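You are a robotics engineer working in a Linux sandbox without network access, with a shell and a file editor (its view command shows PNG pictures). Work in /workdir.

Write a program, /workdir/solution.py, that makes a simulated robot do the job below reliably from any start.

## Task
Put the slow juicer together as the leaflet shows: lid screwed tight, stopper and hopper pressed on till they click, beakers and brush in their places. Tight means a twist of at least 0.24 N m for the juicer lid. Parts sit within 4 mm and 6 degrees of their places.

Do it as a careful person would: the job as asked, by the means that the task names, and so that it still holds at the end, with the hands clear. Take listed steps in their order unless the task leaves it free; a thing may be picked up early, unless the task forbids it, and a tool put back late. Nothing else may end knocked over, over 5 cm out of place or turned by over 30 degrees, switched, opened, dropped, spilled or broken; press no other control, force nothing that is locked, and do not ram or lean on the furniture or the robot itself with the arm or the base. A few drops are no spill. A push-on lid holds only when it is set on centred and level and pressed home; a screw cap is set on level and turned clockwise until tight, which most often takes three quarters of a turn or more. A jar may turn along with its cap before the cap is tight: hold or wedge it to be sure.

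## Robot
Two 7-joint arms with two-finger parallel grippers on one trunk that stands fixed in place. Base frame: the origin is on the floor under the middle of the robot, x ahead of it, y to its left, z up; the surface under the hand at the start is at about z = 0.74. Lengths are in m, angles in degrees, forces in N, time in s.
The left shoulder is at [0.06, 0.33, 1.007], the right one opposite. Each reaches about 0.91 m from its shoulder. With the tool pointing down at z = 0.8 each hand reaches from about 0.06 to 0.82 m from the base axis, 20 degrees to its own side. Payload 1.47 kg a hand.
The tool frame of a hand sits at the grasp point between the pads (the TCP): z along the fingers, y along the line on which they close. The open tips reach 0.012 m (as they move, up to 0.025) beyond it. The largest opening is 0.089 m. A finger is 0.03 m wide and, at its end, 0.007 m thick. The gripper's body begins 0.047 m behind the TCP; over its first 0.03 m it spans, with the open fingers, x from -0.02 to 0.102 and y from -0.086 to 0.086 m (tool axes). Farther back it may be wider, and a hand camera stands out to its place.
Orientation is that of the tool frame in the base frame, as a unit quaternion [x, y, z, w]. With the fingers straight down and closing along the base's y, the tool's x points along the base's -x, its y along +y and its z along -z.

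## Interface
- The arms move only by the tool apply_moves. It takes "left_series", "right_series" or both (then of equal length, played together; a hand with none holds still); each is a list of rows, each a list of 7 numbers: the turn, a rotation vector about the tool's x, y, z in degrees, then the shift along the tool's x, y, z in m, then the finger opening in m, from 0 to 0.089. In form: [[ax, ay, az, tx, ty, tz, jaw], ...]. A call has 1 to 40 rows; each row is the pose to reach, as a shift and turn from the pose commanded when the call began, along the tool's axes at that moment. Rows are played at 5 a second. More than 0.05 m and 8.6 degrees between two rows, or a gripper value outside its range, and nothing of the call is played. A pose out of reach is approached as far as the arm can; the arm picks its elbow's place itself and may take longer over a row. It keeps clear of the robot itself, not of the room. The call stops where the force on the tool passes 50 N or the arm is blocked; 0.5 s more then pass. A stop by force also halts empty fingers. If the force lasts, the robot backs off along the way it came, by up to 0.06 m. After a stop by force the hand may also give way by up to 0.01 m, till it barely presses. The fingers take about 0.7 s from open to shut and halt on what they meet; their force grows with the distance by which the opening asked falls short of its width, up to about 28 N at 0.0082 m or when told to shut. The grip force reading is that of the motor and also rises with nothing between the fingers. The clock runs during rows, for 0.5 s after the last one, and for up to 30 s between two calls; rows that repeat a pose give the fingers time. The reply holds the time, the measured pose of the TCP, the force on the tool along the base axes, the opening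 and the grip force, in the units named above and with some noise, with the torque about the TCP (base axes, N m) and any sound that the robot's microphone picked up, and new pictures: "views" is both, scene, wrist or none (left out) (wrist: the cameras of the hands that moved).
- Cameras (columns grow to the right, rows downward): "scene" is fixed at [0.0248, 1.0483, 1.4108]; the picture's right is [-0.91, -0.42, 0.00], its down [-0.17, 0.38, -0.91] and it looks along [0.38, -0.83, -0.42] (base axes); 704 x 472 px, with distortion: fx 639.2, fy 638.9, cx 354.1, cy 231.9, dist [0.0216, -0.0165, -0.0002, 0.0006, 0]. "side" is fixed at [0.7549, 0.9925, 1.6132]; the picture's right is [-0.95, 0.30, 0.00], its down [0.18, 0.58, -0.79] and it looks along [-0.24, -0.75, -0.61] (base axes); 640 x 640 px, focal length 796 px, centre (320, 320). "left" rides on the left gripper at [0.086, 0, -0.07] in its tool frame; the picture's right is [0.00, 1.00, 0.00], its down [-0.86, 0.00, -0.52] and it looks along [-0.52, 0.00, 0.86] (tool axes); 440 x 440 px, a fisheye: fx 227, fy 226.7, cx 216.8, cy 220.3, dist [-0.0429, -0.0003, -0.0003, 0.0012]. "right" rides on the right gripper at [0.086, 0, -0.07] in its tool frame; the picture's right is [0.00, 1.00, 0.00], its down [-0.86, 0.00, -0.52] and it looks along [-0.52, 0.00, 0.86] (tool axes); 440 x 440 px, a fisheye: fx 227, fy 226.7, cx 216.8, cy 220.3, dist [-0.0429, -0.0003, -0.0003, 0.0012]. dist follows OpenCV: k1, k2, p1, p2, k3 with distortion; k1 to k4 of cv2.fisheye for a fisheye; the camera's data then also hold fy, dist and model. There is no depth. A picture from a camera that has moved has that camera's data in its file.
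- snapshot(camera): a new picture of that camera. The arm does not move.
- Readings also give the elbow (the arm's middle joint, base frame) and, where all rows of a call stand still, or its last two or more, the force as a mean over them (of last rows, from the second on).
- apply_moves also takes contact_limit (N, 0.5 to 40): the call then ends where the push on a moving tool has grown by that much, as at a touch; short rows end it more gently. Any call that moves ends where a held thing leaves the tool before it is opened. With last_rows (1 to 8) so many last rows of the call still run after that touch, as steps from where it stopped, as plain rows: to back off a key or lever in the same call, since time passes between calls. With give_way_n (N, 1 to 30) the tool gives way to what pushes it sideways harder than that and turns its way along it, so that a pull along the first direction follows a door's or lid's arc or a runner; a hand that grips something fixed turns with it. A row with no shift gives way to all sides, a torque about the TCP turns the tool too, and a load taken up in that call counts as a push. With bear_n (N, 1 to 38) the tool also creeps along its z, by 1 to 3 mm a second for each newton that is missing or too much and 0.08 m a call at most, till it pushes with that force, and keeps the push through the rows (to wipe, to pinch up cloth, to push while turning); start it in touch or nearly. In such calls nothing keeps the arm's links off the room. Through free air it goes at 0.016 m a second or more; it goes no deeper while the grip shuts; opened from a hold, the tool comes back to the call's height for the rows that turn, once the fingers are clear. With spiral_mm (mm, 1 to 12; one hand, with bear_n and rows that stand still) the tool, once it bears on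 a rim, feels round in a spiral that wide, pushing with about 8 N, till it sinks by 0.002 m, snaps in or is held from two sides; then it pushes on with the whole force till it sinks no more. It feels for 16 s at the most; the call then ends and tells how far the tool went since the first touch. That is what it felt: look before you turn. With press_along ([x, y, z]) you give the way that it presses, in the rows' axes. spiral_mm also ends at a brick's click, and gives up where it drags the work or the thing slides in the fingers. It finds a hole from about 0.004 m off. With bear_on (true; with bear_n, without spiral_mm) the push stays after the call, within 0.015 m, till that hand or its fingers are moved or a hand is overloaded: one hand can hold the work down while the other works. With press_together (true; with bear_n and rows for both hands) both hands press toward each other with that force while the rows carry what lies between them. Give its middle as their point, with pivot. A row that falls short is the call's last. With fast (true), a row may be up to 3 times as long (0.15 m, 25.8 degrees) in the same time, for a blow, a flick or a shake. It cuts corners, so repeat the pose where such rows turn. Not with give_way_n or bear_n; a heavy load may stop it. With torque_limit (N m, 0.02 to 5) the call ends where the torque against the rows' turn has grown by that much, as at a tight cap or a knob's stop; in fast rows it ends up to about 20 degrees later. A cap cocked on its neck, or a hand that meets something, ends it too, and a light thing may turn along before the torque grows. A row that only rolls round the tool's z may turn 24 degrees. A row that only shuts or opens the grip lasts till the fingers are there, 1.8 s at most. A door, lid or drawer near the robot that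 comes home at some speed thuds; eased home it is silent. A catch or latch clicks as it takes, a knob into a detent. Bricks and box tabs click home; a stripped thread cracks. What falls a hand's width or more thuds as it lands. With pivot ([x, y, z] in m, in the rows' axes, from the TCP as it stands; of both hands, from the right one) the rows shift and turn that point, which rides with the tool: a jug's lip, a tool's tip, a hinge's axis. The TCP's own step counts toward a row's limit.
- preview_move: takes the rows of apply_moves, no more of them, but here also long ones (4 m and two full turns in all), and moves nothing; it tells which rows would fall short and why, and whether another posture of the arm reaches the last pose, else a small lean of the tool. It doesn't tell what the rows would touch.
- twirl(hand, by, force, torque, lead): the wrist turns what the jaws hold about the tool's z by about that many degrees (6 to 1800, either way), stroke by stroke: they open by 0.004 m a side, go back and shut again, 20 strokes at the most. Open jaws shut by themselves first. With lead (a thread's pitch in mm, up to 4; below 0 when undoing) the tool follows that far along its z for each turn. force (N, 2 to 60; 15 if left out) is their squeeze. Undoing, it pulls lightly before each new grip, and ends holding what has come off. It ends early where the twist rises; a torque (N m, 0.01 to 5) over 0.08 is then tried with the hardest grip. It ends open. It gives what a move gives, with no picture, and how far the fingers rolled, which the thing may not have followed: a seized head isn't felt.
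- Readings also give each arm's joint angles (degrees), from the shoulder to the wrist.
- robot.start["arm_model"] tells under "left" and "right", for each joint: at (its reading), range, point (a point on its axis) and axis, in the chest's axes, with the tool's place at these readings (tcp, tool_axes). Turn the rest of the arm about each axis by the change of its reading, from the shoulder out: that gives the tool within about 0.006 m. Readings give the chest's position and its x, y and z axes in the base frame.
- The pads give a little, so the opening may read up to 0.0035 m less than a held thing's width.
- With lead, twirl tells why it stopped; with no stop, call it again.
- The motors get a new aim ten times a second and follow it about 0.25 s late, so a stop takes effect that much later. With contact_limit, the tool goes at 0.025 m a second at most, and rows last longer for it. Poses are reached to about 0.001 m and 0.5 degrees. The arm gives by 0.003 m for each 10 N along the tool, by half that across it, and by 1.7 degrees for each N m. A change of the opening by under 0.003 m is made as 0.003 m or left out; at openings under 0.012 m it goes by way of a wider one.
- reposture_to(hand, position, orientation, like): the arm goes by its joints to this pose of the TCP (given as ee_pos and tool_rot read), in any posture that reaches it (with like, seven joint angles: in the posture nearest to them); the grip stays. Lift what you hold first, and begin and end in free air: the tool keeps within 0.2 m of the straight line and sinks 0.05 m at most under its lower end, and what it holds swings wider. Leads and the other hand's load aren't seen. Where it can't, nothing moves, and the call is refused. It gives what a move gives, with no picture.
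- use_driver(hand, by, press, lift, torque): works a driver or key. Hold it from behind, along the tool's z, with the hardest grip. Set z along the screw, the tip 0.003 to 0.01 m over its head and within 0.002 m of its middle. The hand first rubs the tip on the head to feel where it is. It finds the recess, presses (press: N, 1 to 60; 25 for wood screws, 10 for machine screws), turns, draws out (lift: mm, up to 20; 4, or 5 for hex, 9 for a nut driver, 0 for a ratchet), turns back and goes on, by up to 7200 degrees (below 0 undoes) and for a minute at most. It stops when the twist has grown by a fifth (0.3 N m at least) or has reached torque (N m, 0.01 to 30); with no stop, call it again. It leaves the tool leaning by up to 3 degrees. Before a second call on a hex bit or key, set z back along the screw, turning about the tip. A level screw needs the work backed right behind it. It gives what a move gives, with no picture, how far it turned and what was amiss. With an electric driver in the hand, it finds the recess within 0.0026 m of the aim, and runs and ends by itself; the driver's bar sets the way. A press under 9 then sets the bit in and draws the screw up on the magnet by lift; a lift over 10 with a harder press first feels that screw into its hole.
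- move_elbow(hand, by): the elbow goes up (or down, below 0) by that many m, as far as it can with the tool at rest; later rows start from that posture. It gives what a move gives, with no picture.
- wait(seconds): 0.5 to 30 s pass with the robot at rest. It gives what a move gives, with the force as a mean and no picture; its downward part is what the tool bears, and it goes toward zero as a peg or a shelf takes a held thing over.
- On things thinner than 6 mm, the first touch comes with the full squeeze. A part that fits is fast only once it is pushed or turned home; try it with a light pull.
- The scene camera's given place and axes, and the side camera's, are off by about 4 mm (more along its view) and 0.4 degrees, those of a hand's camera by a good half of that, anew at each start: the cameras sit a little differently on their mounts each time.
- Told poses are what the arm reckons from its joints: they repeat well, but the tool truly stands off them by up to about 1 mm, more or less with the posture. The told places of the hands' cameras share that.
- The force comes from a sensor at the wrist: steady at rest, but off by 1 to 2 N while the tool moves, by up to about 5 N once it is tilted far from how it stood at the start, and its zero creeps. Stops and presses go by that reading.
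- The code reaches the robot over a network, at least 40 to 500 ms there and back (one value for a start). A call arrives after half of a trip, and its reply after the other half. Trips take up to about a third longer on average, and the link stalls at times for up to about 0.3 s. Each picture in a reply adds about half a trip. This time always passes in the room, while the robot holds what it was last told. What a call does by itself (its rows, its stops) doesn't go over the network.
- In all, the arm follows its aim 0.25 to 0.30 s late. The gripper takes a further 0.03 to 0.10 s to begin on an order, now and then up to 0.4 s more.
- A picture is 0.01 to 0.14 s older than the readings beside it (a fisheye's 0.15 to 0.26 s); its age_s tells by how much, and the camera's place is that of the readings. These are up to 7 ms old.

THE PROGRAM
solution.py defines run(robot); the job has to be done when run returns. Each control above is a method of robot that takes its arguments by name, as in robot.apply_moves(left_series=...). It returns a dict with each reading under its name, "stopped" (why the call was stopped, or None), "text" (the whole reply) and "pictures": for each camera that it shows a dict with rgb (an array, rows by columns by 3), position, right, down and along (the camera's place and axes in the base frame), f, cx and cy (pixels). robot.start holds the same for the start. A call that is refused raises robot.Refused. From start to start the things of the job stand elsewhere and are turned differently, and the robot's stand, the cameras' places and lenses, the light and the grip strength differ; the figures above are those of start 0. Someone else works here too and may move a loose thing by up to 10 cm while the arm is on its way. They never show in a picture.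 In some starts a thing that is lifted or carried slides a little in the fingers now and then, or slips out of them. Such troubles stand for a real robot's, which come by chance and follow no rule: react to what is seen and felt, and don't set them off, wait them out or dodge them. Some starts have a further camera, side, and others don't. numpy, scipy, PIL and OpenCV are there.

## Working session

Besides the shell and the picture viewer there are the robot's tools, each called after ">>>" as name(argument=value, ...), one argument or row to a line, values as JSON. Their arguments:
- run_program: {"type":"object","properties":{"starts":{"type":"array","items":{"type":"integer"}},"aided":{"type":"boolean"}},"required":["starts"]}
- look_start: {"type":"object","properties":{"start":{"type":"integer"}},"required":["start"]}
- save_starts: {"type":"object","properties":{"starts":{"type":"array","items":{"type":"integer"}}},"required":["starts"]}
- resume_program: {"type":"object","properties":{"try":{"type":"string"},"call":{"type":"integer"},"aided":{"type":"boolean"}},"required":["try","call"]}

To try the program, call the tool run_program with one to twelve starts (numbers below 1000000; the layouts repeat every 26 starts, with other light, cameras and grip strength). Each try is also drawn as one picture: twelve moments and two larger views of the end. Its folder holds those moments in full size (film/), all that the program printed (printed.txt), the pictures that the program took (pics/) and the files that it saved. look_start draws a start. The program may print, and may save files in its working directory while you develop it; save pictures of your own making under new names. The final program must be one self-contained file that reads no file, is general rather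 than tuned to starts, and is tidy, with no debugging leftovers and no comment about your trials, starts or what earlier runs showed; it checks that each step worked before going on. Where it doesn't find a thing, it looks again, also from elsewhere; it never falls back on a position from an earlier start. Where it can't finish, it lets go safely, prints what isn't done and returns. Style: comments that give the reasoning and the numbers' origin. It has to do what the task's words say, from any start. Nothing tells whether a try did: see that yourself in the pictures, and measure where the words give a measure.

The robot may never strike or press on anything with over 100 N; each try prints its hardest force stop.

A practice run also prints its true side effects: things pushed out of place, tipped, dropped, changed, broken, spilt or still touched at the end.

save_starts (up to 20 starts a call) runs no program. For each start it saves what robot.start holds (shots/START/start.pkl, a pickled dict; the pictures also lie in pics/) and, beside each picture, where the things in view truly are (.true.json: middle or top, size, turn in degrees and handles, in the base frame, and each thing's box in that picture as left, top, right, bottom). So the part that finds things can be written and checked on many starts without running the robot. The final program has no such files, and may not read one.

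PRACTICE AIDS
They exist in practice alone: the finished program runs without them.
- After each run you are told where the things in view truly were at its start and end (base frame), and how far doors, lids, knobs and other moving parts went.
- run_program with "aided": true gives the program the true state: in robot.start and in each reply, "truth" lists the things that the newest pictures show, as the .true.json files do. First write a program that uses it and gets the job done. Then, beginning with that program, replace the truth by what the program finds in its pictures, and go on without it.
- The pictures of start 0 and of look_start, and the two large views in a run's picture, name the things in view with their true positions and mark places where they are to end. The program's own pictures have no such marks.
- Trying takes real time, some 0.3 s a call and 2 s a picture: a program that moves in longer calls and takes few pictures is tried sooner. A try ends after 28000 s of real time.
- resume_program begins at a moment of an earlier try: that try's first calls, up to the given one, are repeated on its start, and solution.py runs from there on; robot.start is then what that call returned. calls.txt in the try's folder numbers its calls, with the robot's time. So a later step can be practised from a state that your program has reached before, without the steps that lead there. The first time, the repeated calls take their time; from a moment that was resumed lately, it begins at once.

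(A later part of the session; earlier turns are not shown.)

View /workdir/v/a.png

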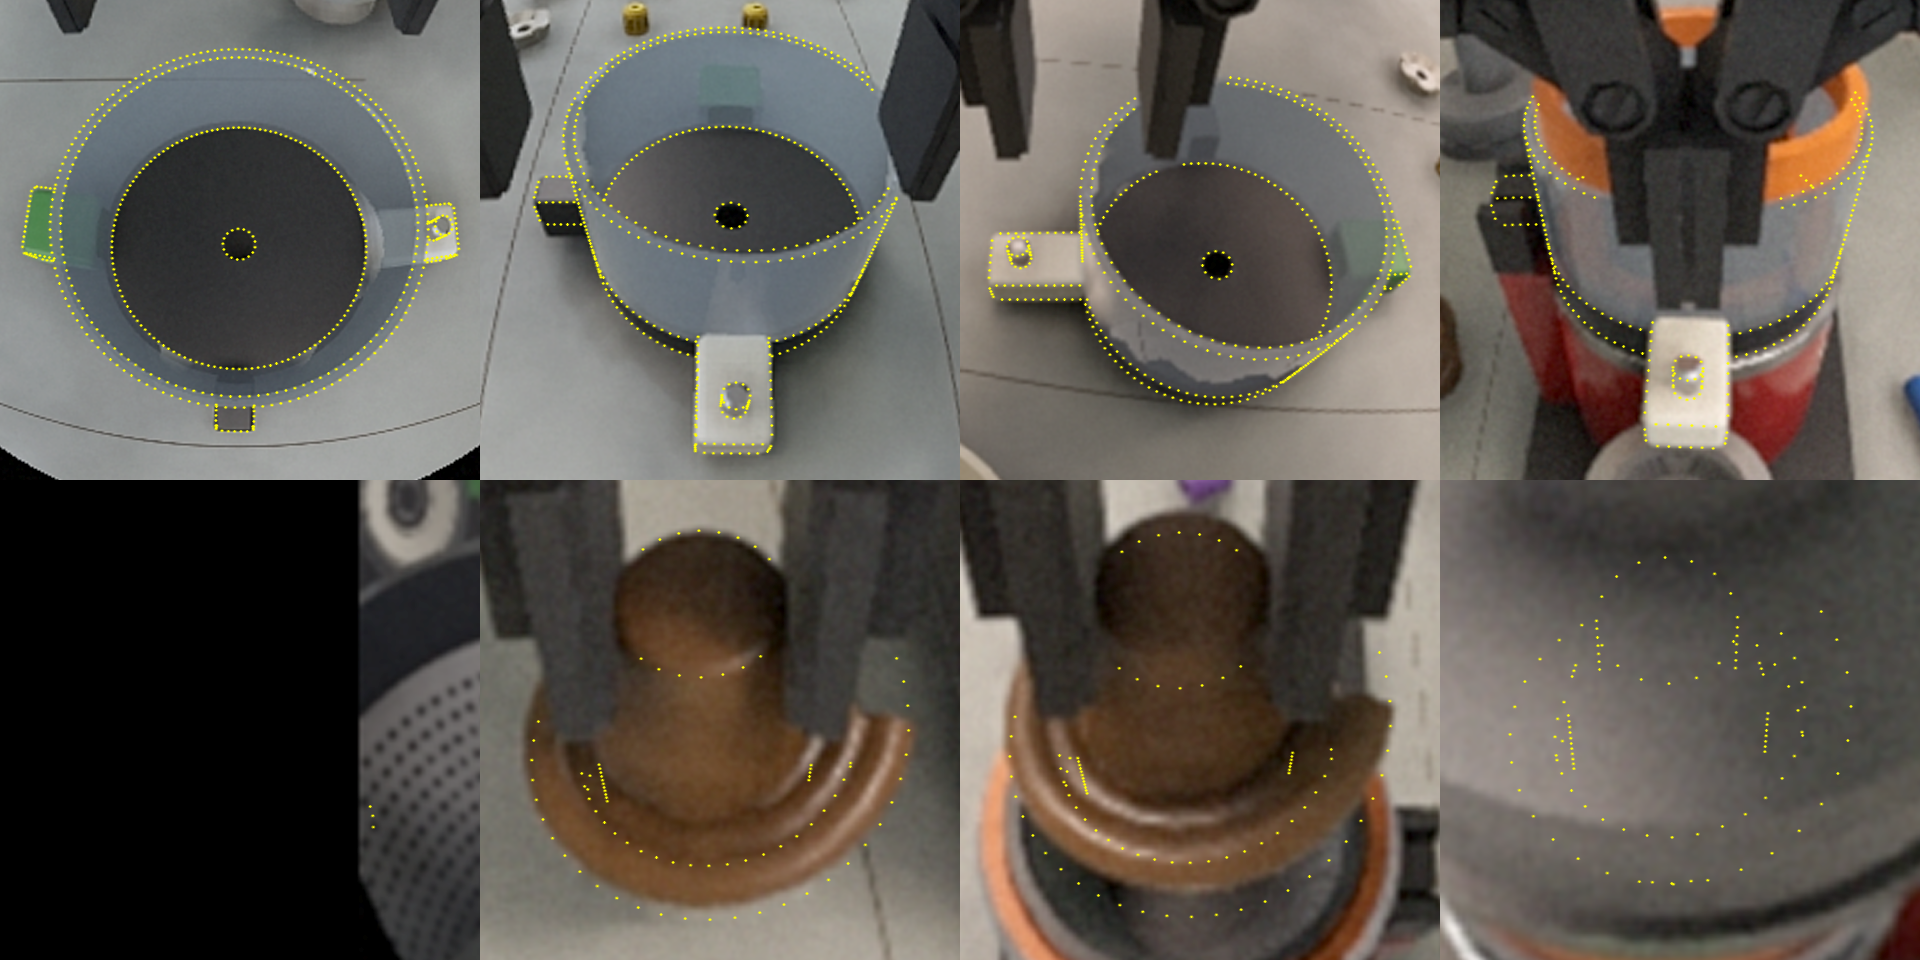

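```bash
cd /workdir && ls -la . src dev && wc -l src/* dev/*.py && cat src/10_geometry.py src/20_body.py
```

```text
.:
total 108
drwxr-xr-x  9 agent agent  4096 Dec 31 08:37 .
drwxr-xr-x 22 root  root   4096 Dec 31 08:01 ..
drwxr-xr-x  2 agent agent  4096 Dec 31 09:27 dev
drwxr-xr-x  2 agent agent  4096 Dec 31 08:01 pics
drwxr-xr-x 13 agent agent  4096 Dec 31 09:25 runs
drwxr-xr-x 28 agent agent  4096 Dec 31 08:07 shots
-rw-r--r--  1 agent agent 68585 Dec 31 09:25 solution.py
drwxr-xr-x  2 agent agent  4096 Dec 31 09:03 src
drwxr-xr-x  3 agent agent  4096 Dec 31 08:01 start0
drwxr-xr-x  2 agent agent  4096 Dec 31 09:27 v

dev:
total 84
drwxr-xr-x 2 agent agent 4096 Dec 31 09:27 .
drwxr-xr-x 9 agent agent 4096 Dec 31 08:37 ..
-rwxr-xr-x 1 agent agent  189 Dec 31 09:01 build.sh
-rw-r--r-- 1 agent agent 4609 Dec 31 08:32 common.py
-rw-r--r-- 1 agent agent 1993 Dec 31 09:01 fake.py
-rw-r--r-- 1 agent agent 1143 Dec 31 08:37 g1.py
-rw-r--r-- 1 agent agent  865 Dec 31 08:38 g2.py
-rw-r--r-- 1 agent agent 1707 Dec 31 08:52 g3.py
-rw-r--r-- 1 agent agent 5685 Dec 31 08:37 geo_fit.py
-rw-r--r-- 1 agent agent 4968 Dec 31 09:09 hooks.py
-rw-r--r-- 1 agent agent 1492 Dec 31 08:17 kin0.py
-rw-r--r-- 1 agent agent 2647 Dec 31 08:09 lib0.py
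-rw-r--r-- 1 agent agent  981 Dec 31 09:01 p1.py
-rwxr-xr-x 1 agent agent  364 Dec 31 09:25 pr.sh
-rw-r--r-- 1 agent agent  658 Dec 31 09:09 resume.py
-rw-r--r-- 1 agent agent 2831 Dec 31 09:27 sfit.py
-rw-r--r-- 1 agent agent 1921 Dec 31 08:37 shapes_try.py
-rw-r--r-- 1 agent agent 2274 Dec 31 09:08 show.py

src:
total 72
drwxr-xr-x 2 agent agent  4096 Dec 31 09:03 .
drwxr-xr-x 9 agent agent  4096 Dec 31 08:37 ..
-rw-r--r-- 1 agent agent 10620 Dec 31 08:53 10_geometry.py
-rw-r--r-- 1 agent agent  7886 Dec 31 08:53 20_body.py
-rw-r--r-- 1 agent agent  5586 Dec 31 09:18 30_parts.py
-rw-r--r-- 1 agent agent  9018 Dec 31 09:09 40_sight.py
-rw-r--r-- 1 agent agent  2017 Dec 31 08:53 50_world.py
-rw-r--r-- 1 agent agent 10167 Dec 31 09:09 60_arm.py
-rw-r--r-- 1 agent agent  7425 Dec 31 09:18 70_job.py
  263 src/10_geometry.py
  151 src/20_body.py
  100 src/30_parts.py
  185 src/40_sight.py
   41 src/50_world.py
  203 src/60_arm.py
  167 src/70_job.py
   88 dev/common.py
   37 dev/fake.py
   13 dev/g1.py
   14 dev/g2.py
   22 dev/g3.py
   94 dev/geo_fit.py
   88 dev/hooks.py
   34 dev/kin0.py
   51 dev/lib0.py
   17 dev/p1.py
    7 dev/resume.py
   43 dev/sfit.py
   22 dev/shapes_try.py
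   36 dev/show.py
 1676 total
from collections import namedtuple
from functools import cache

import cv2
import numpy as np
from scipy.spatial.transform import Rotation

TABLE = 0.74                      # height of the table top, as the task gives it
UP = np.array([0.0, 0.0, 1.0])
MM = 0.001


# ---------------------------------------------------------------------------
# Poses: 4 x 4 matrices in metres; angles are degrees unless a name says not
# ---------------------------------------------------------------------------

def pose(p=(0.0, 0.0, 0.0), R=None):
    T = np.eye(4)
    T[:3, 3] = p
    if R is not None:
        T[:3, :3] = R
    return T


def shift(x=0.0, y=0.0, z=0.0):
    return pose((x, y, z))


def turn(axis, angle):
    """A turn about the x, y or z axis."""
    i, j = {"x": (1, 2), "y": (2, 0), "z": (0, 1)}[axis]
    c, s = np.cos(np.radians(angle)), np.sin(np.radians(angle))
    T = np.eye(4)
    T[i, i], T[i, j], T[j, i], T[j, j] = c, -s, s, c
    return T


def small(v):
    """The pose of a shift v[:3] and a rotation vector v[3:] (radians), or a stack of them."""
    if v.ndim == 1:
        return pose(v[:3], cv2.Rodrigues(v[3:])[0])
    T = np.tile(np.eye(4), (len(v), 1, 1))
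    T[:, :3, :3], T[:, :3, 3] = Rotation.from_rotvec(v[:, 3:]).as_matrix(), v[:, :3]
    return T


def inverse(T):
    return np.linalg.inv(T)


def carry(T, points):
    """Points moved by a pose, or by each of a stack of poses."""
    return points @ np.swapaxes(T[..., :3, :3], -1, -2) + T[..., None, :3, 3]


def norm(v):
    return np.sqrt(np.sum(np.square(v), axis=-1))


def unit(v):
    return v / (norm(v)[..., None] + 1e-12)


def wrap(angle, period=360.0):
    return (angle + period / 2) % period - period / 2


def yaw_of(T):
    return np.degrees(np.arctan2(T[1, 0] - T[0, 1], T[0, 0] + T[1, 1]))


def tilt_of(T):
    return np.degrees(np.arccos(np.clip(T[2, 2], -1, 1)))


def standing(x, y, yaw=0.0):
    return shift(x, y, TABLE) @ turn("z", yaw)


def between(A, B, share):
    """The pose so far along the straight way from A to B."""
    spin = Rotation.from_matrix(A[:3, :3].T @ B[:3, :3]).as_rotvec()
    return pose(A[:3, 3] + share * (B[:3, 3] - A[:3, 3]),
                A[:3, :3] @ cv2.Rodrigues(spin * share)[0])


def apart(A, B):
    """Distance and angle between two poses."""
    cosine = (np.trace(A[:3, :3].T @ B[:3, :3]) - 1) / 2
    return norm(A[:3, 3] - B[:3, 3]), np.degrees(np.arccos(np.clip(cosine, -1, 1)))


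# ---------------------------------------------------------------------------
# Solids. One description serves for the edges that a camera should see, for
# what hides them, and for the clearance of the hands.
# ---------------------------------------------------------------------------

class Lathe:
    """A solid of revolution about z from its (radius, height) outline in mm.

    A corner with a third number, 0, is rounded or inside: it shows no edge.
    """
    CELL, PAD = 0.4 * MM, 0.012

    def __init__(self, outline, at=(0, 0)):
        self.corners = np.array([c[:2] for c in outline]) * MM
        self.sharp = np.array([len(c) == 2 and c[0] > 0 for c in outline])
        self.at = np.array([at[0], at[1], 0.0]) * MM
        self.low = np.array([-self.PAD, self.corners[:, 1].min() - self.PAD])
        self.high = self.corners.max(0) + self.PAD
        cols, rows = np.ceil((self.high - self.low) / self.CELL).astype(int) + 2
        drawn = self.corners.copy()
        drawn[drawn[:, 0] == 0, 0] = -2 * self.PAD     # the axis is no surface
        inside = np.zeros((rows, cols), np.uint8)
        cv2.fillPoly(inside, [np.round((drawn - self.low) / self.CELL).astype(np.int32)], 1)
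        out, deep = (cv2.distanceTransform(m, cv2.DIST_L2, cv2.DIST_MASK_PRECISE)
                     for m in (1 - inside, inside))
        self.table = (out - np.maximum(deep - 1, 0)) * self.CELL

    def distance(self, P):
        r = np.hypot(P[..., 0] - self.at[0], P[..., 1] - self.at[1])
        rc, zc = np.minimum(r, self.high[0]), np.clip(P[..., 2], self.low[1], self.high[1])
        near = self.table[((zc - self.low[1]) / self.CELL + 0.5).astype(int),
                          ((rc - self.low[0]) / self.CELL + 0.5).astype(int)]
        beyond = np.hypot(r - rc, P[..., 2] - zc)
        return np.where(beyond > 0, np.sqrt(near ** 2 + beyond * (beyond + 2 * self.PAD)), near)

    def ring(self, r, z, step):
        a = np.linspace(0, 2 * np.pi, max(12, int(2 * np.pi * r / step)), endpoint=False)
        c, s = np.cos(a), np.sin(a)
        return np.c_[r * c, r * s, np.full_like(a, z)] + self.at, np.c_[-s, c, 0 * a]

    def edges(self, eye, step):
        """Points and directions of the sharp rims and of the outline seen from eye."""
        found = [self.ring(r, z, step) for r, z in self.corners[self.sharp]]
        eye = eye - self.at
        for (r0, z0), (r1, z1) in zip(self.corners, np.roll(self.corners, -1, 0)):
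            if z1 - z0 < 4 * MM or min(r0, r1) == 0:    # outer walls run upward
                continue
            cosine = (r0 + (eye[2] - z0) * (r1 - r0) / (z1 - z0)) / (np.hypot(*eye[:2]) + 1e-9)
            if abs(cosine) >= 1:
                continue
            count = max(2, int(1.5 * (z1 - z0) / step))
            share = (np.arange(count)[:, None] + 0.5) / count
            for a in np.arctan2(eye[1], eye[0]) + np.array([1, -1]) * np.arccos(cosine):
                foot = np.array([r0 * np.cos(a), r0 * np.sin(a), z0])
                line = np.array([r1 * np.cos(a), r1 * np.sin(a), z1]) - foot
                found.append((self.at + foot + share * line, np.tile(unit(line), (count, 1))))
        return found

    def skin(self, step):
        rings = []
        for a, b in zip(self.corners, np.roll(self.corners, -1, 0)):
            if a[0] > 0 or b[0] > 0:
                count = int(np.ceil(norm(b - a) / step))
                rings += [self.ring(*(a + (b - a) * k / count), step)[0] for k in range(count)]
        return np.vstack(rings)


class Block:
    """A box from its x, y and z ranges in mm."""

    def __init__(self, x, y, z, yaw=0, sharp=True):
        low, high = np.array([x, y, z], float).T * MM
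        self.half, self.sharp = (high - low) / 2, sharp
        self.T = turn("z", yaw) @ pose((low + high) / 2)

    def distance(self, P):
        d = np.abs((P - self.T[:3, 3]) @ self.T[:3, :3]) - self.half
        deepest = np.maximum(np.maximum(d[..., 0], d[..., 1]), d[..., 2])
        return norm(np.maximum(d, 0)) + np.minimum(deepest, 0)

    def edges(self, eye, step):
        found = []
        for k in range(3 if self.sharp else 0):
            count = int(2 * self.half[k] / step)
            for a, b in ((1, 1), (1, -1), (-1, 1), (-1, -1)) if count else ():
                P = np.tile(np.roll([0.0, a, b], k), (count, 1))
                P[:, k] = (2 * np.arange(count) + 2) / (count + 1) - 1
                found.append((carry(self.T, P * self.half), np.tile(self.T[:3, k], (count, 1))))
        return found

    def skin(self, step):
        axes = [np.linspace(-1, 1, int(np.ceil(2 * h / step)) + 1) for h in self.half]
        P = np.stack(np.meshgrid(*axes), -1).reshape(-1, 3)
        return carry(self.T, P[np.abs(P).max(1) == 1] * self.half)


class Coil:
    """A round bead wound counter-clockwise about z between two (radius, height) in mm."""

    def __init__(self, first, last, turns, bead):
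        self.first, self.rise = np.array(first) * MM, np.subtract(last, first) * MM
        self.turns, self.bead = turns, bead * MM

    def core(self, share):
        r, z = (self.first[k] + share * self.rise[k] for k in (0, 1))
        a = 2 * np.pi * self.turns * share
        return np.stack([r * np.cos(a), r * np.sin(a), z], -1)

    def distance(self, P):
        part_turn = np.arctan2(P[..., 1], P[..., 0]) / (2 * np.pi) % 1
        winding = np.round((P[..., 2] - self.first[1]) / self.rise[1] * self.turns - part_turn)
        winding = np.clip(winding, 0, np.floor(self.turns - part_turn))
        return norm(P - self.core((winding + part_turn) / self.turns)) - self.bead

    def along(self, step):
        length = np.pi * self.turns * (2 * self.first[0] + self.rise[0])
        P = self.core(np.linspace(0, 1, int(length / step)))
        return P, unit(np.gradient(P, axis=0))

    def edges(self, eye, step):
        P, D = self.along(step)
        across = self.bead * unit(np.cross(D, eye - P))
        return [(P + across, D), (P - across, D)]

    def skin(self, step):
        P = self.along(step)[0]
        return P + self.bead * unit(P * [1, 1, 0])


class Solid:
    """A union of lathes, blocks and coils."""

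    def __init__(self, *pieces):
        self.pieces = pieces
        self.points = self.skin(0.012)
        self.middle = (self.points.min(0) + self.points.max(0)) / 2
        self.size = norm(self.points - self.middle).max()
        self.height = self.points[:, 2].max()

    def distance(self, P):
        """Signed distance of points in the solid's own frame; below 0 inside."""
        return np.minimum.reduce([piece.distance(P) for piece in self.pieces])

    def skin(self, step):
        """Points all over the surface, about one step apart."""
        P = np.vstack([piece.skin(step) for piece in self.pieces])
        P = P[np.argsort(-norm(P - P.mean(0)))]          # keep the outermost of each cell
        return P[np.unique(np.round(P / (0.7 * step)), axis=0, return_index=True)[1]]

    def hides(self, P, eye):
        """Whether the solid lies between each point and the eye (rays stepped by distance)."""
        way, length = unit(eye - P), norm(eye - P)
        nearest = np.sum((self.middle - P) * way, -1)
        gone = np.maximum(1.2 * MM, nearest - self.size)
        length = np.minimum(length, nearest + self.size)
        hidden = np.zeros(len(P), bool)
        live = np.flatnonzero(norm(P + nearest[:, None] * way - self.middle) < self.size)
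        while len(live := live[gone[live] < length[live]]):
            ahead = gone[live, None] + np.arange(6) * 1.2 * MM
            d = self.distance(P[live, None] + ahead[..., None] * way[live, None])
            hidden[live] = d.min(1) < -0.3 * MM
            gone[live] = ahead[:, -1] + np.maximum(d[:, -1], 1.2 * MM)
            live = live[~hidden[live]]
        return hidden

    def edges(self, eye, step):
        """Points and directions of the edges that show from eye, in the solid's frame."""
        found = [edge for piece in self.pieces for edge in piece.edges(eye, step)]
        P, D = (np.vstack(part) for part in zip(*found))
        shown = (self.distance(P) > -0.5 * MM) & ~self.hides(P, eye)
        return P[shown], D[shown]


# ---------------------------------------------------------------------------
# The robot's body: kinematics, and balls that cover hand and arm
# ---------------------------------------------------------------------------

OPEN = 0.089
PAD_HALF, PAD_LENGTH = 0.016, 0.039       # a finger pad, measured in the hand's pictures
CAMERA_AT = np.array([0.086, 0.0, -0.07])
POINT_DOWN = turn("y", 180)               # fingers down, camera on the robot's side


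def tip_depth(jaw):
    """How far the tips reach beyond the TCP: they swing on 55 mm links, 12 to 25 mm."""
    return np.sqrt(0.055 ** 2 - (jaw / 2 - 0.009) ** 2) - 0.030


def row_of_balls(a, b, count):
    return np.linspace(a, b, count)


def finger_balls(jaw):
    """Balls (x, y, z, radius in the tool frame) over both fingers and their links."""
    y, z = jaw / 2 / MM, tip_depth(jaw) / MM
    side = np.vstack(
        [row_of_balls((-13, y + 3.5, z - back, 3.5), (13, y + 3.5, z - back, 3.5), 5)
         for back in (3, 13, 24, 35)]
        + [row_of_balls((x, y + 6, z - 12, 4), (x, y + 10, z - 44, 8), 4) for x in (-8, 8)]
        + [row_of_balls((0, y + 18, z - 52, 9), (0, y + 33, z - 78, 9), 3)])
    return np.vstack([side, side * [1, -1, 1, 1]]) * MM


PALM_BALLS = np.vstack(
    [row_of_balls((x, -41, -57, 12), (x, 41, -57, 12), 6) for x in (-12, 12)]
    + [row_of_balls((0, -27, -80, 31), (0, 27, -80, 31), 3),
       row_of_balls((0, -17, -112, 36), (0, 17, -112, 36), 2),
       row_of_balls((0, 0, -140, 42), (0, 0, -255, 44), 5),
       [(0, 42, -160, 14)],                                              # cable gland
       row_of_balls((-48, -10, -90, 15), (-48, 10, -90, 15), 2),         # box on the back
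       row_of_balls((-48, -10, -107, 15), (-48, 10, -107, 15), 2),
       row_of_balls((45, 0, -113, 8), (70, 0, -94, 8), 3),               # camera's rod
       [(88, 0, -78, 21)]]) * MM                                         # camera

HAND_HULL = np.array([(0, -35, -20, 50), (0, 35, -20, 50), (0, 0, -90, 66), (0, 0, -170, 56),
                      (78, 0, -84, 34)]) * MM                            # the same, roughly


def hand_balls(jaw):
    return np.vstack([finger_balls(jaw), PALM_BALLS])


# Balls over the links, measured in the fixed cameras' pictures. Each set hangs on one
# hinge: (index of the hinge, index of the roll joint along the link, balls), a ball being
# (forward, outward along the hinge, along the link, radius) in mm from the hinge's point.
LINK_BALLS = (
    (1, 2, [(0, -65, 0, 62), (0, -70, 70, 52), (0, -55, 135, 56), (0, 0, 160, 58)]),
    (3, 2, [(-45, -10, -55, 54), (0, 0, 0, 54)]),
    (3, 4, [(0, 64, 0, 50), (40, 66, 50, 44), (72, 60, 105, 46), (78, -5, 120, 52),
            (78, 10, 185, 50)]),
    (5, 4, [(0, 20, -105, 48), (0, 45, -55, 44), (0, 48, 0, 46), (0, -5, 0, 48)]),
)
COLUMN = 0.066                            # radius of the pillar under each shoulder
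LEVERS = np.array([0.5, 0.7, 0.4, 0.5, 0.3, 0.35, 0.1])     # hand's travel for a radian of a joint


class Chain:
    """Kinematics of one arm, for many postures at a time (radians, shape n x 7)."""

    def __init__(self, start, side):
        model = start["arm_model"][side]
        chest = pose(start["chest position"], np.array(start["chest axes"]).T)
        self.rest = np.radians(model["at"])
        self.low, self.high = np.radians(model["range"]).T
        self.points = carry(chest, np.array(model["point"]))
        self.axes = unit(np.array(model["axis"]) @ chest[:3, :3].T)
        tool = chest @ pose(model["tcp"], np.array(model["tool_axes"]).T)
        self.tool = pose(tool[:3, 3], Rotation.from_matrix(tool[:3, :3]).as_matrix())
        self.cross = np.array([np.cross(np.eye(3), a) for a in self.axes])
        self.shoulder = self.points[1]
        self.sense = np.sign(self.axes[0, 2])       # the left arm is the right one's mirror image

    def forward(self, q):
        """Tool poses, and a point on and the axis of each joint."""
        R, t = np.tile(np.eye(3), (len(q), 1, 1)), np.zeros((len(q), 3))
        points, axes = np.empty((2, len(q), 7, 3))
        for i, K in enumerate(self.cross):
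            points[:, i], axes[:, i] = R @ self.points[i] + t, R @ self.axes[i]
            a = (q[:, i] - self.rest[i])[:, None, None]
            R = R @ (np.eye(3) + np.sin(a) * K + (1 - np.cos(a)) * (K @ K))
            t = points[:, i] - R @ self.points[i]
        T = np.tile(np.eye(4), (len(q), 1, 1))
        T[:, :3, :3], T[:, :3, 3] = R, t
        return T @ self.tool, points, axes

    def solve(self, q, goals, swivel=None, rounds=5):
        """Postures that reach the goals from q, and whether they do.

        Without swivel the joints change as little as they can, which is how the robot
        itself follows rows. With it, the elbow leans so many radians to the arm's left.
        """
        for _ in range(rounds):
            T, points, axes = self.forward(q)
            spin = Rotation.from_matrix(goals[:, :3, :3] @ np.swapaxes(T[:, :3, :3], 1, 2))
            miss = np.hstack([goals[:, :3, 3] - T[:, :3, 3], 0.3 * spin.as_rotvec()])
            J = np.concatenate([np.cross(axes, T[:, None, :3, 3] - points), 0.3 * axes], 2)
            if swivel is not None:
                elbow, wrist = points[:, 3] - self.shoulder, points[:, 5] - self.shoulder
                left = unit(np.cross(UP, wrist))
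                across = (np.cos(swivel)[:, None] * left
                          - np.sin(swivel)[:, None] * np.cross(unit(wrist), left))
                share = np.sum(elbow * wrist, 1) / np.sum(wrist * wrist, 1)
                rate = np.cross(axes, points[:, 3:4] - points) * (np.arange(7) < 3)[:, None]
                rate -= (share[:, None, None] * np.cross(axes, points[:, 5:6] - points)
                         * (np.arange(7) < 4)[:, None])
                J = np.concatenate([J, rate @ across[:, :, None]], 2)
                miss = np.c_[miss, -np.sum(across * elbow, 1)]
            error = norm(miss)
            if error.max() < 0.05 * MM:
                break
            damping = (1e-5 + 0.1 * error ** 2)[:, None, None] * np.eye(miss.shape[1])
            step = (J @ np.linalg.solve(np.swapaxes(J, 1, 2) @ J + damping, miss[..., None]))[..., 0]
            q = q + step / np.maximum(1, np.abs(step).max(1) / 0.5)[:, None]
        return q, error < 0.7 * MM

    def postures(self, goals, swivel):
        """Elbow-up postures for the goals, with the last joint within its one turn."""
        away = goals[:, :3, 3] - 0.25 * goals[:, :3, 2] - self.shoulder
        q = np.tile(np.radians([0.0, 25, 0, 95, 0, 60, 0]), (len(goals), 1))
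        q[:, 0] = self.sense * (np.arctan2(away[:, 1], away[:, 0]) + swivel)
        q[:, 2] = -self.sense * swivel
        rest = np.swapaxes(self.forward(q)[0], 1, 2)[:, :3, :3] @ goals[:, :3, :3]
        q[:, 6] = self.sense * np.arctan2(rest[:, 1, 0] - rest[:, 0, 1], rest[:, 0, 0] + rest[:, 1, 1])
        q, reached = self.solve(q, goals, swivel, rounds=22)
        q[:, 6] = wrap(q[:, 6], 2 * np.pi)
        return q, reached & self.easy(q)

    def easy(self, q):
        """Off the joints' ends, and off the straight elbow, which lies at 23 degrees."""
        spare = np.minimum(q - self.low, self.high - q).min(-1)
        return (spare > np.radians(7)) & (q[..., 3] > np.radians(38))

    def link_balls(self, points, axes):
        """Middles (n x k x 3) and radii of the balls over the arm's links."""
        middles, radii = [], []
        for hinge, roll, balls in LINK_BALLS:
            balls = np.array(balls) * MM
            y, z = axes[:, hinge], self.sense * axes[:, roll]
            frame = np.stack([np.cross(y, z) * (1 if roll == 2 else -1), -self.sense * y, z], 1)
            middles.append(points[:, None, hinge] + balls[:, :3] @ frame)
            radii.append(balls[:, 3])
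        return np.concatenate(middles, 1), np.concatenate(radii)
```

```bash
cd /workdir && cat src/30_parts.py src/40_sight.py
```

```text
# ---------------------------------------------------------------------------
# The juicer. Shapes (mm) were measured in close pictures, places follow the
# leaflet. A part's frame is at the middle of its foot, z up; the base's and the
# bowl's x runs from JUICE to PULP.
# ---------------------------------------------------------------------------

AROUND = np.arange(0, 360, 15)            # sides from which a part may be taken


class Grip:
    """Where the pads take a part (mm), and all the tool poses that do so.

    The pads close along y on the point (0, out, height), with their tips `bite` beyond it.
    The tool may pitch about that line, as this leaves the pads flat on the part.
    """

    def __init__(self, width, spare, height, bite, out=0, lean=0, pitches=(0, 15, 30, 45)):
        self.width, self.open = width * MM, min(OPEN, (width + spare) * MM)
        self.point = shift(z=tip_depth(self.width) - bite * MM)      # in the tool frame
        styles = [(sign * pitch, flip, rank) for rank, pitch in enumerate(pitches)
                  for sign in ((1, -1) if pitch else (1,)) for flip in ((0, 180) if out else (0,))]
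        self.rank = np.array([rank for _, _, rank in styles])
        self.tools = np.array([[turn("z", side) @ shift(0, out * MM, height * MM) @ turn("x", -lean)
                                @ turn("z", flip) @ turn("y", pitch) @ POINT_DOWN
                                @ inverse(self.point) for side in AROUND]
                               for pitch, flip, _ in styles])


class Part:
    """One part of the juicer.

    host, place: what it fits on, and where in that part's frame (mm).
    free: how far over its place it is clear of everything. meets: how far over its place
    it first has to fit. period: the turn after which it looks the same, 0 if it is round.
    """

    def __init__(self, name, pieces, grip=None, host=None, place=(0, 0, 0), free=0, meets=0,
                 period=0):
        self.name, self.solid, self.grip, self.period = name, Solid(*pieces), grip, period
        self.host, self.place = host, pose(np.array(place) * MM)
        self.free, self.meets = free * MM, meets * MM


BEAKER_RING = [(31, 10, 0), (34, 10, 0), (34, 16.5), (31, 16.5)]
BASE = Part("base", [
    Block((-140, 140), (-77.5, 77.5), (0, 9)),
    Lathe([(0, 10), (57.2, 11), (54.3, 95), (54.8, 104), (29.8, 104, 0), (29.8, 109),
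           (5, 109, 0), (5, 149), (0, 151)]),
    Lathe(BEAKER_RING, (96.7, 0)), Lathe(BEAKER_RING, (-96.7, 0)),
    Lathe([(8.7, 10, 0), (13, 10), (13, 39), (8.7, 39)], (56, -61)),
    Block((-17.5, 17.5), (46.5, 72), (10, 110)),
    Block((-17, -7.8), (57.5, 73), (110, 134)), Block((7.8, 17), (57.5, 73), (110, 134))],
    period=360)
BEAKER = [Lathe([(0, 0), (28.5, 0), (29, 70), (26, 70), (26, 3, 0), (0, 3)])]
JUICE = Part("juice beaker", BEAKER, Grip(58, 20, 52, 10), BASE, (-96.7, 0, 12), 26, 5)
PULP = Part("pulp beaker", BEAKER, Grip(58, 20, 52, 10), BASE, (96.7, 0, 12), 26, 5)
SIEVE = Part("foam sieve", [
    Lathe([(0, 0), (21, 0), (24.5, 17, 0), (29.5, 17.5), (29.5, 27), (21.8, 27), (21.8, 17),
           (18, 2, 0), (0, 2)])],
    Grip(59, 20, 24, 5), JUICE, (0, 0, 52), 38, 18)
BOWL = Part("juicing bowl", [
    Lathe([(6, 0, 0), (52, 0), (52, 12), (52, 62), (49, 62), (49, 12), (6, 12)]),
    Block((-86, -50), (-10.5, 10.5), (12, 24)), Block((50, 83), (-13, 13), (12, 28)),
    Block((-6.2, 6.2), (50, 71), (14, 28)), Lathe([(0, 24), (4, 24), (4, 32), (0, 32)], (-74, 0))],
    Grip(5, 20, 50, 12, out=49.5), BASE, (0, 0, 105), 66, 46, period=360)
STOPPER = Part("spout stopper", [
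    Lathe([(0, 0), (8.7, 0), (8.7, 16, 0), (10.4, 16), (10.4, 21), (8, 22, 0), (0, 22)])],
    Grip(21, 20, 18, 8), BOWL, (-74, 0, 24), 28, 8)
WIPER = Part("wiper frame", [
    Lathe([(40, 0), (46.5, 0), (46.5, 8), (40, 8)]), Lathe([(42, 47), (48, 47), (48, 61), (42, 61)]),
    *[Block((42, 46.5), (-4.5, 4.5), (8, 47), yaw) for yaw in (45, 135, 225, 315)]],
    Grip(9, 20, 57, 5, out=43.5), BOWL, (0, 0, 12), 70, 50, period=90)
STRAINER = Part("strainer cone", [
    Lathe([(6, 0, 0), (26.5, 0), (39, 56, 0), (40.7, 56), (40.7, 71), (37, 71), (37, 56),
           (23.5, 3), (6, 3, 0)])],
    Grip(81.5, 20, 67, 4), BASE, (0, 0, 117.5), 80, 34)
AUGER = Part("auger", [
    Lathe([(0, 0), (19, 0), (19, 14, 0), (16.5, 52, 0), (15, 60, 0), (10.5, 66, 0), (10.5, 84),
           (0, 84)]), Coil((13, 3), (28, 49), 2.3, 4.5)],
    Grip(21, 20, 77, 7), BASE, (0, 0, 120), 88, 31, period=360)
LID = Part("juicer lid", [
    Lathe([(52, 0, 0), (56, 0), (56, 14), (54, 14, 0), (53.5, 35), (50.5, 39.5), (20.5, 40),
           (20.5, 95), (17.4, 95), (17.4, 37, 0), (50, 34, 0)])],
    Grip(41, 20, 78, 10), BOWL, (0, 0, 50), 68, 12)
HOPPER = Part("juicer hopper", [
    Lathe([(21.5, 0, 0), (25.5, 0), (25.5, 14, 0), (27, 16, 0), (45, 42), (42, 42), (24, 17),
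           (17.5, 17), (17.5, 14, 0), (21.5, 14, 0)])],
    Grip(6, 14, 36, 6, out=37.5, lean=35), LID, (0, 0, 81), 34, 14)
PUSHER = Part("food pusher", [
    Lathe([(0, 0), (15.7, 0), (15.7, 45, 0), (21.5, 45), (21.5, 49), (12, 49, 0), (12, 84, 0),
           (14, 86, 0), (14, 93), (10, 96, 0), (0, 96)])],
    Grip(28, 20, 89, 12), HOPPER, (0, 0, -28), 86, 45)
BRUSH = Part("cleaning brush", [
    Lathe([(0, 0), (7.3, 0), (7.9, 25, 0), (7.9, 66, 0), (6, 78, 0), (0, 78)]),
    Block((-7, 7), (-7, 1), (76, 112)), Block((-6, 6), (1, 14), (80, 111))],
    Grip(16, 20, 47, -7, pitches=(45, 55, 35)), BASE, (56, -61, 10), 48, 29, period=360)

STEPS = (JUICE, PULP, SIEVE, BOWL, STOPPER, WIPER, STRAINER, AUGER, LID, HOPPER, PUSHER, BRUSH)


# ---------------------------------------------------------------------------
# Sight: the edges that a solid should show are laid over a hand camera's
# picture, and its pose is changed until they match the picture's own edges.
# ---------------------------------------------------------------------------

def sample(image, pixels, method=cv2.INTER_LINEAR):
    """The image at an n x m array of pixels; 0 outside of it."""
    return cv2.remap(image, pixels.astype(np.float32), None, method)


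class View:
    """One picture of a hand's fisheye camera."""

    def __init__(self, picture, mount, tool, jaw):
        self.picture, self.tool = picture, tool
        axes = np.column_stack([picture[key] for key in ("right", "down", "along")])
        self.told = pose(picture["position"], Rotation.from_matrix(axes).as_matrix())
        self.remount(mount)
        self.image = cv2.GaussianBlur(np.float32(picture["rgb"]), (0, 0), 0.7)
        self.usable = self.beside_hand(jaw)
        # Edge direction as a doubled angle, so that light-dark and dark-light count alike.
        # Its length levels off at 1 from about 3 grey values a pixel, which is above the grain.
        gx, gy = (cv2.Scharr(self.image, -1, k, 1 - k) / 32 for k in (1, 0))
        xx, yy, xy = (np.mean(product, 2) for product in (gx * gx, gy * gy, gx * gy))
        self.flow = np.dstack([xx - yy, 2 * xy]) * (self.usable / (xx + yy + 5))[..., None]

    def remount(self, mount):
        """Allow for the camera sitting off its told place by this shift and turn."""
        self.T = self.told @ small(mount)
        self.eye = self.T[:3, 3]

    def project(self, P):
        lens, Q = self.picture, (P - self.eye) @ self.T[:3, :3]
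        out = np.hypot(Q[..., 0], Q[..., 1]) + 1e-9
        angle = np.arctan2(out, Q[..., 2])
        scale = angle * np.polyval([*lens["dist"][::-1], 1], angle ** 2) / out
        return Q[..., :2] * scale[..., None] * (lens["f"], lens["fy"]) + (lens["cx"], lens["cy"])

    def beside_hand(self, jaw):
        """1 where the picture shows the room: in the lens's circle, and off the own hand."""
        lens, mask = self.picture, np.zeros(self.image.shape[:2], np.uint8)
        cv2.circle(mask, (int(lens["cx"]), int(lens["cy"])), int(1.04 * lens["f"]), 1, -1)
        mask[:2] = mask[:, :2] = mask[:, -2:] = 0
        balls = hand_balls(jaw)
        middles = carry(self.tool, balls[:, :3])
        for middle, (u, v), (_, _, z, radius) in zip(middles, self.project(middles), balls):
            if z > CAMERA_AT[2]:
                size = lens["f"] * (radius + 2 * MM) / norm(middle - self.eye)
                cv2.circle(mask, (round(u), round(v)), round(size), 0, -1)
        return np.float32(cv2.morphologyEx(mask, cv2.MORPH_OPEN, np.ones((11, 11), np.uint8)))

    def shows(self, P, others=()):
        """Whether points are in the picture, and not behind any (solid, pose) of the others."""
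        shown = sample(self.usable, self.project(P)[None])[0] > 0.99
        for solid, T in others:
            back = inverse(T)
            shown[shown] = ~solid.hides(carry(back, P[shown]), carry(back, self.eye)[0])
        return shown

    def edges(self, solid, T, others=()):
        """The solid's edges that this picture should show, some four pixels apart."""
        eye = carry(inverse(T), self.eye)[0]
        P, D = solid.edges(eye, np.clip(norm(eye - solid.middle) / 60, 2 * MM, 5 * MM))
        shown = self.shows(carry(T, P), others)
        return P[shown], D[shown]

    def lay(self, P, D, T):
        """Pixels and directions in the picture of edges at a pose, or at a stack of poses."""
        pixels = self.project(carry(T, P))
        return pixels, unit(self.project(carry(T, P + D * MM)) - pixels)

    def support(self, P, D, poses):
        """For each pose, how many of the edge points lie on an edge that runs their way."""
        pixels, way = self.lay(P, D, poses)
        flow, (u, v) = sample(self.flow, pixels), np.moveaxis(way, -1, 0)
        return np.sum(flow[..., 0] * (v * v - u * u) - flow[..., 1] * 2 * u * v, -1)

    def match(self, P, D, T, window):
        """The picture's edge within a window (pixels) of each point: place, normal, weight."""
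        pixels, way = self.lay(P, D, T)
        normal, offsets = way[:, ::-1] * [1, -1], np.arange(-window - 1, window + 1.1, 0.5)
        line = pixels[:, None] + offsets[:, None] * normal[:, None]
        colours = sum(sample(self.image, line + k * way[:, None], cv2.INTER_CUBIC)
                      for k in (-1.2, 0, 1.2)) / 3
        slope = norm(colours[:, 2:] - colours[:, :-2]) / np.sqrt(3)
        offsets, inner = offsets[2:-2], slope[:, 1:-1]
        peak = (inner >= slope[:, 2:]) & (inner > slope[:, :-2])
        best = np.argmax(peak * np.sqrt(inner) * np.exp(-(offsets / window) ** 2), 1)
        each = np.arange(len(P))
        before, at, after = (slope[each, best + k] for k in range(3))
        found = peak[each, best]
        offset = offsets[best] + found * (before - after) / np.minimum(before - 2 * at + after, -1e-6) / 4
        return pixels + offset[:, None] * normal, normal, found * np.clip((at - 1) / 5, 0, 1)


def least_squares(misses, weights, x, spread):
    """The x that makes misses(x) (pixels) small, with outliers played down.

    Each x is expected within its spread of 0. Neighbouring edge points err alike, so a
    point counts as if it were good to one pixel only.
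    """
    free = np.flatnonzero(spread)
    x = np.array(x, float)
    for _ in range(3):
        miss = misses(x)
        J = np.column_stack([(misses(x + 1e-5 * (np.arange(len(x)) == k)) - miss) / 1e-5
                             for k in free])
        w = weights / (1 + (miss / 0.7) ** 2)
        x[free] -= np.linalg.solve(J.T @ (J * w[:, None]) + np.diag(spread[free] ** -2.0),
                                   J.T @ (w * miss) + x[free] / spread[free] ** 2)
    return x


def twist(x=0.0, y=0.0, z=0.0, about_x=0.0, about_y=0.0, about_z=0.0):
    """Shifts (mm) and turns (degrees) as small() takes them; of lists, every combination."""
    grid = np.stack(np.meshgrid(x, y, z, about_x, about_y, about_z), -1).reshape(-1, 6)
    return np.squeeze(grid * np.repeat([MM, np.pi / 180], 3))


def steps(reach, step):
    return np.arange(-reach, reach + step / 2, step)


Sighting = namedtuple("Sighting", "T score count")


def fit(views, solid, T, others, frame, spread, tries=None):
    """Match a solid that is thought to be at T; it may be off by the spread along frame's axes.

    tries are offsets to begin from, of which the best is refined. The score is the share
    of its edge points, count in all, that the pictures bear out.
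    """
    seen = [(view, *view.edges(solid, T, others)) for view in views]
    seen = [entry for entry in seen if len(entry[1]) > 5]
    count = sum(len(P) for _, P, _ in seen)
    if not count:
        return Sighting(T, 0.0, 0)
    local, x = inverse(frame) @ T, np.zeros(6)
    if tries is not None:
        poses = frame @ small(tries) @ local
        support = sum(view.support(P, D, poses) for view, P, D in seen) / count
        x = tries[np.argmax(support - 0.01 * norm(tries / (spread + 1e-9)))]
    for window in (3, 2, 1.5):
        found = [view.match(P, D, frame @ small(x) @ local, window) for view, P, D in seen]

        def misses(x):
            moved = frame @ small(x) @ local
            return np.concatenate([np.sum((view.project(carry(moved, P)) - pixels) * normal, 1)
                                   for (view, P, _), (pixels, normal, _) in zip(seen, found)])

        x = least_squares(misses, np.concatenate([f[2] for f in found]), x, spread)
    T = frame @ small(x) @ local
    return Sighting(T, sum(view.support(P, D, T[None])[0] for view, P, D in seen) / count, count)


def calibrate(views, mount, things):
    """How one camera sits off its told place, from its views of (solid, pose) things.

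    Only the true mount lets each thing stand at one spot in the views from all sides.
    """
    spread = np.concatenate([twist(3, 3, 3, 0.3, 0.3, 0.3)] + [twist(5, 5, about_z=3)] * len(things))
    x = np.r_[mount, np.zeros(6 * len(things))]
    seen = [(view, k, *view.edges(*thing, things[:k] + things[k + 1:]))
            for view in views for k, thing in enumerate(things)]
    seen = [entry for entry in seen if len(entry[2]) > 10]

    def arrange(x):
        for view in views:
            view.remount(x[:6])
        return np.array([T for _, T in things]) @ small(x[6:].reshape(-1, 6))

    for window in (3, 2, 1.5, 1.5):
        poses = arrange(x)
        found = [view.match(P, D, poses[k], window) for view, k, P, D in seen]

        def misses(x):
            moved = arrange(x)
            return np.concatenate([np.sum((view.project(carry(moved[k], P)) - pixels) * normal, 1)
                                   for (view, k, P, _), (pixels, normal, _) in zip(seen, found)])

        x = least_squares(misses, np.concatenate([f[2] for f in found]), x, spread)
    arrange(x)
    return x[:6]
```

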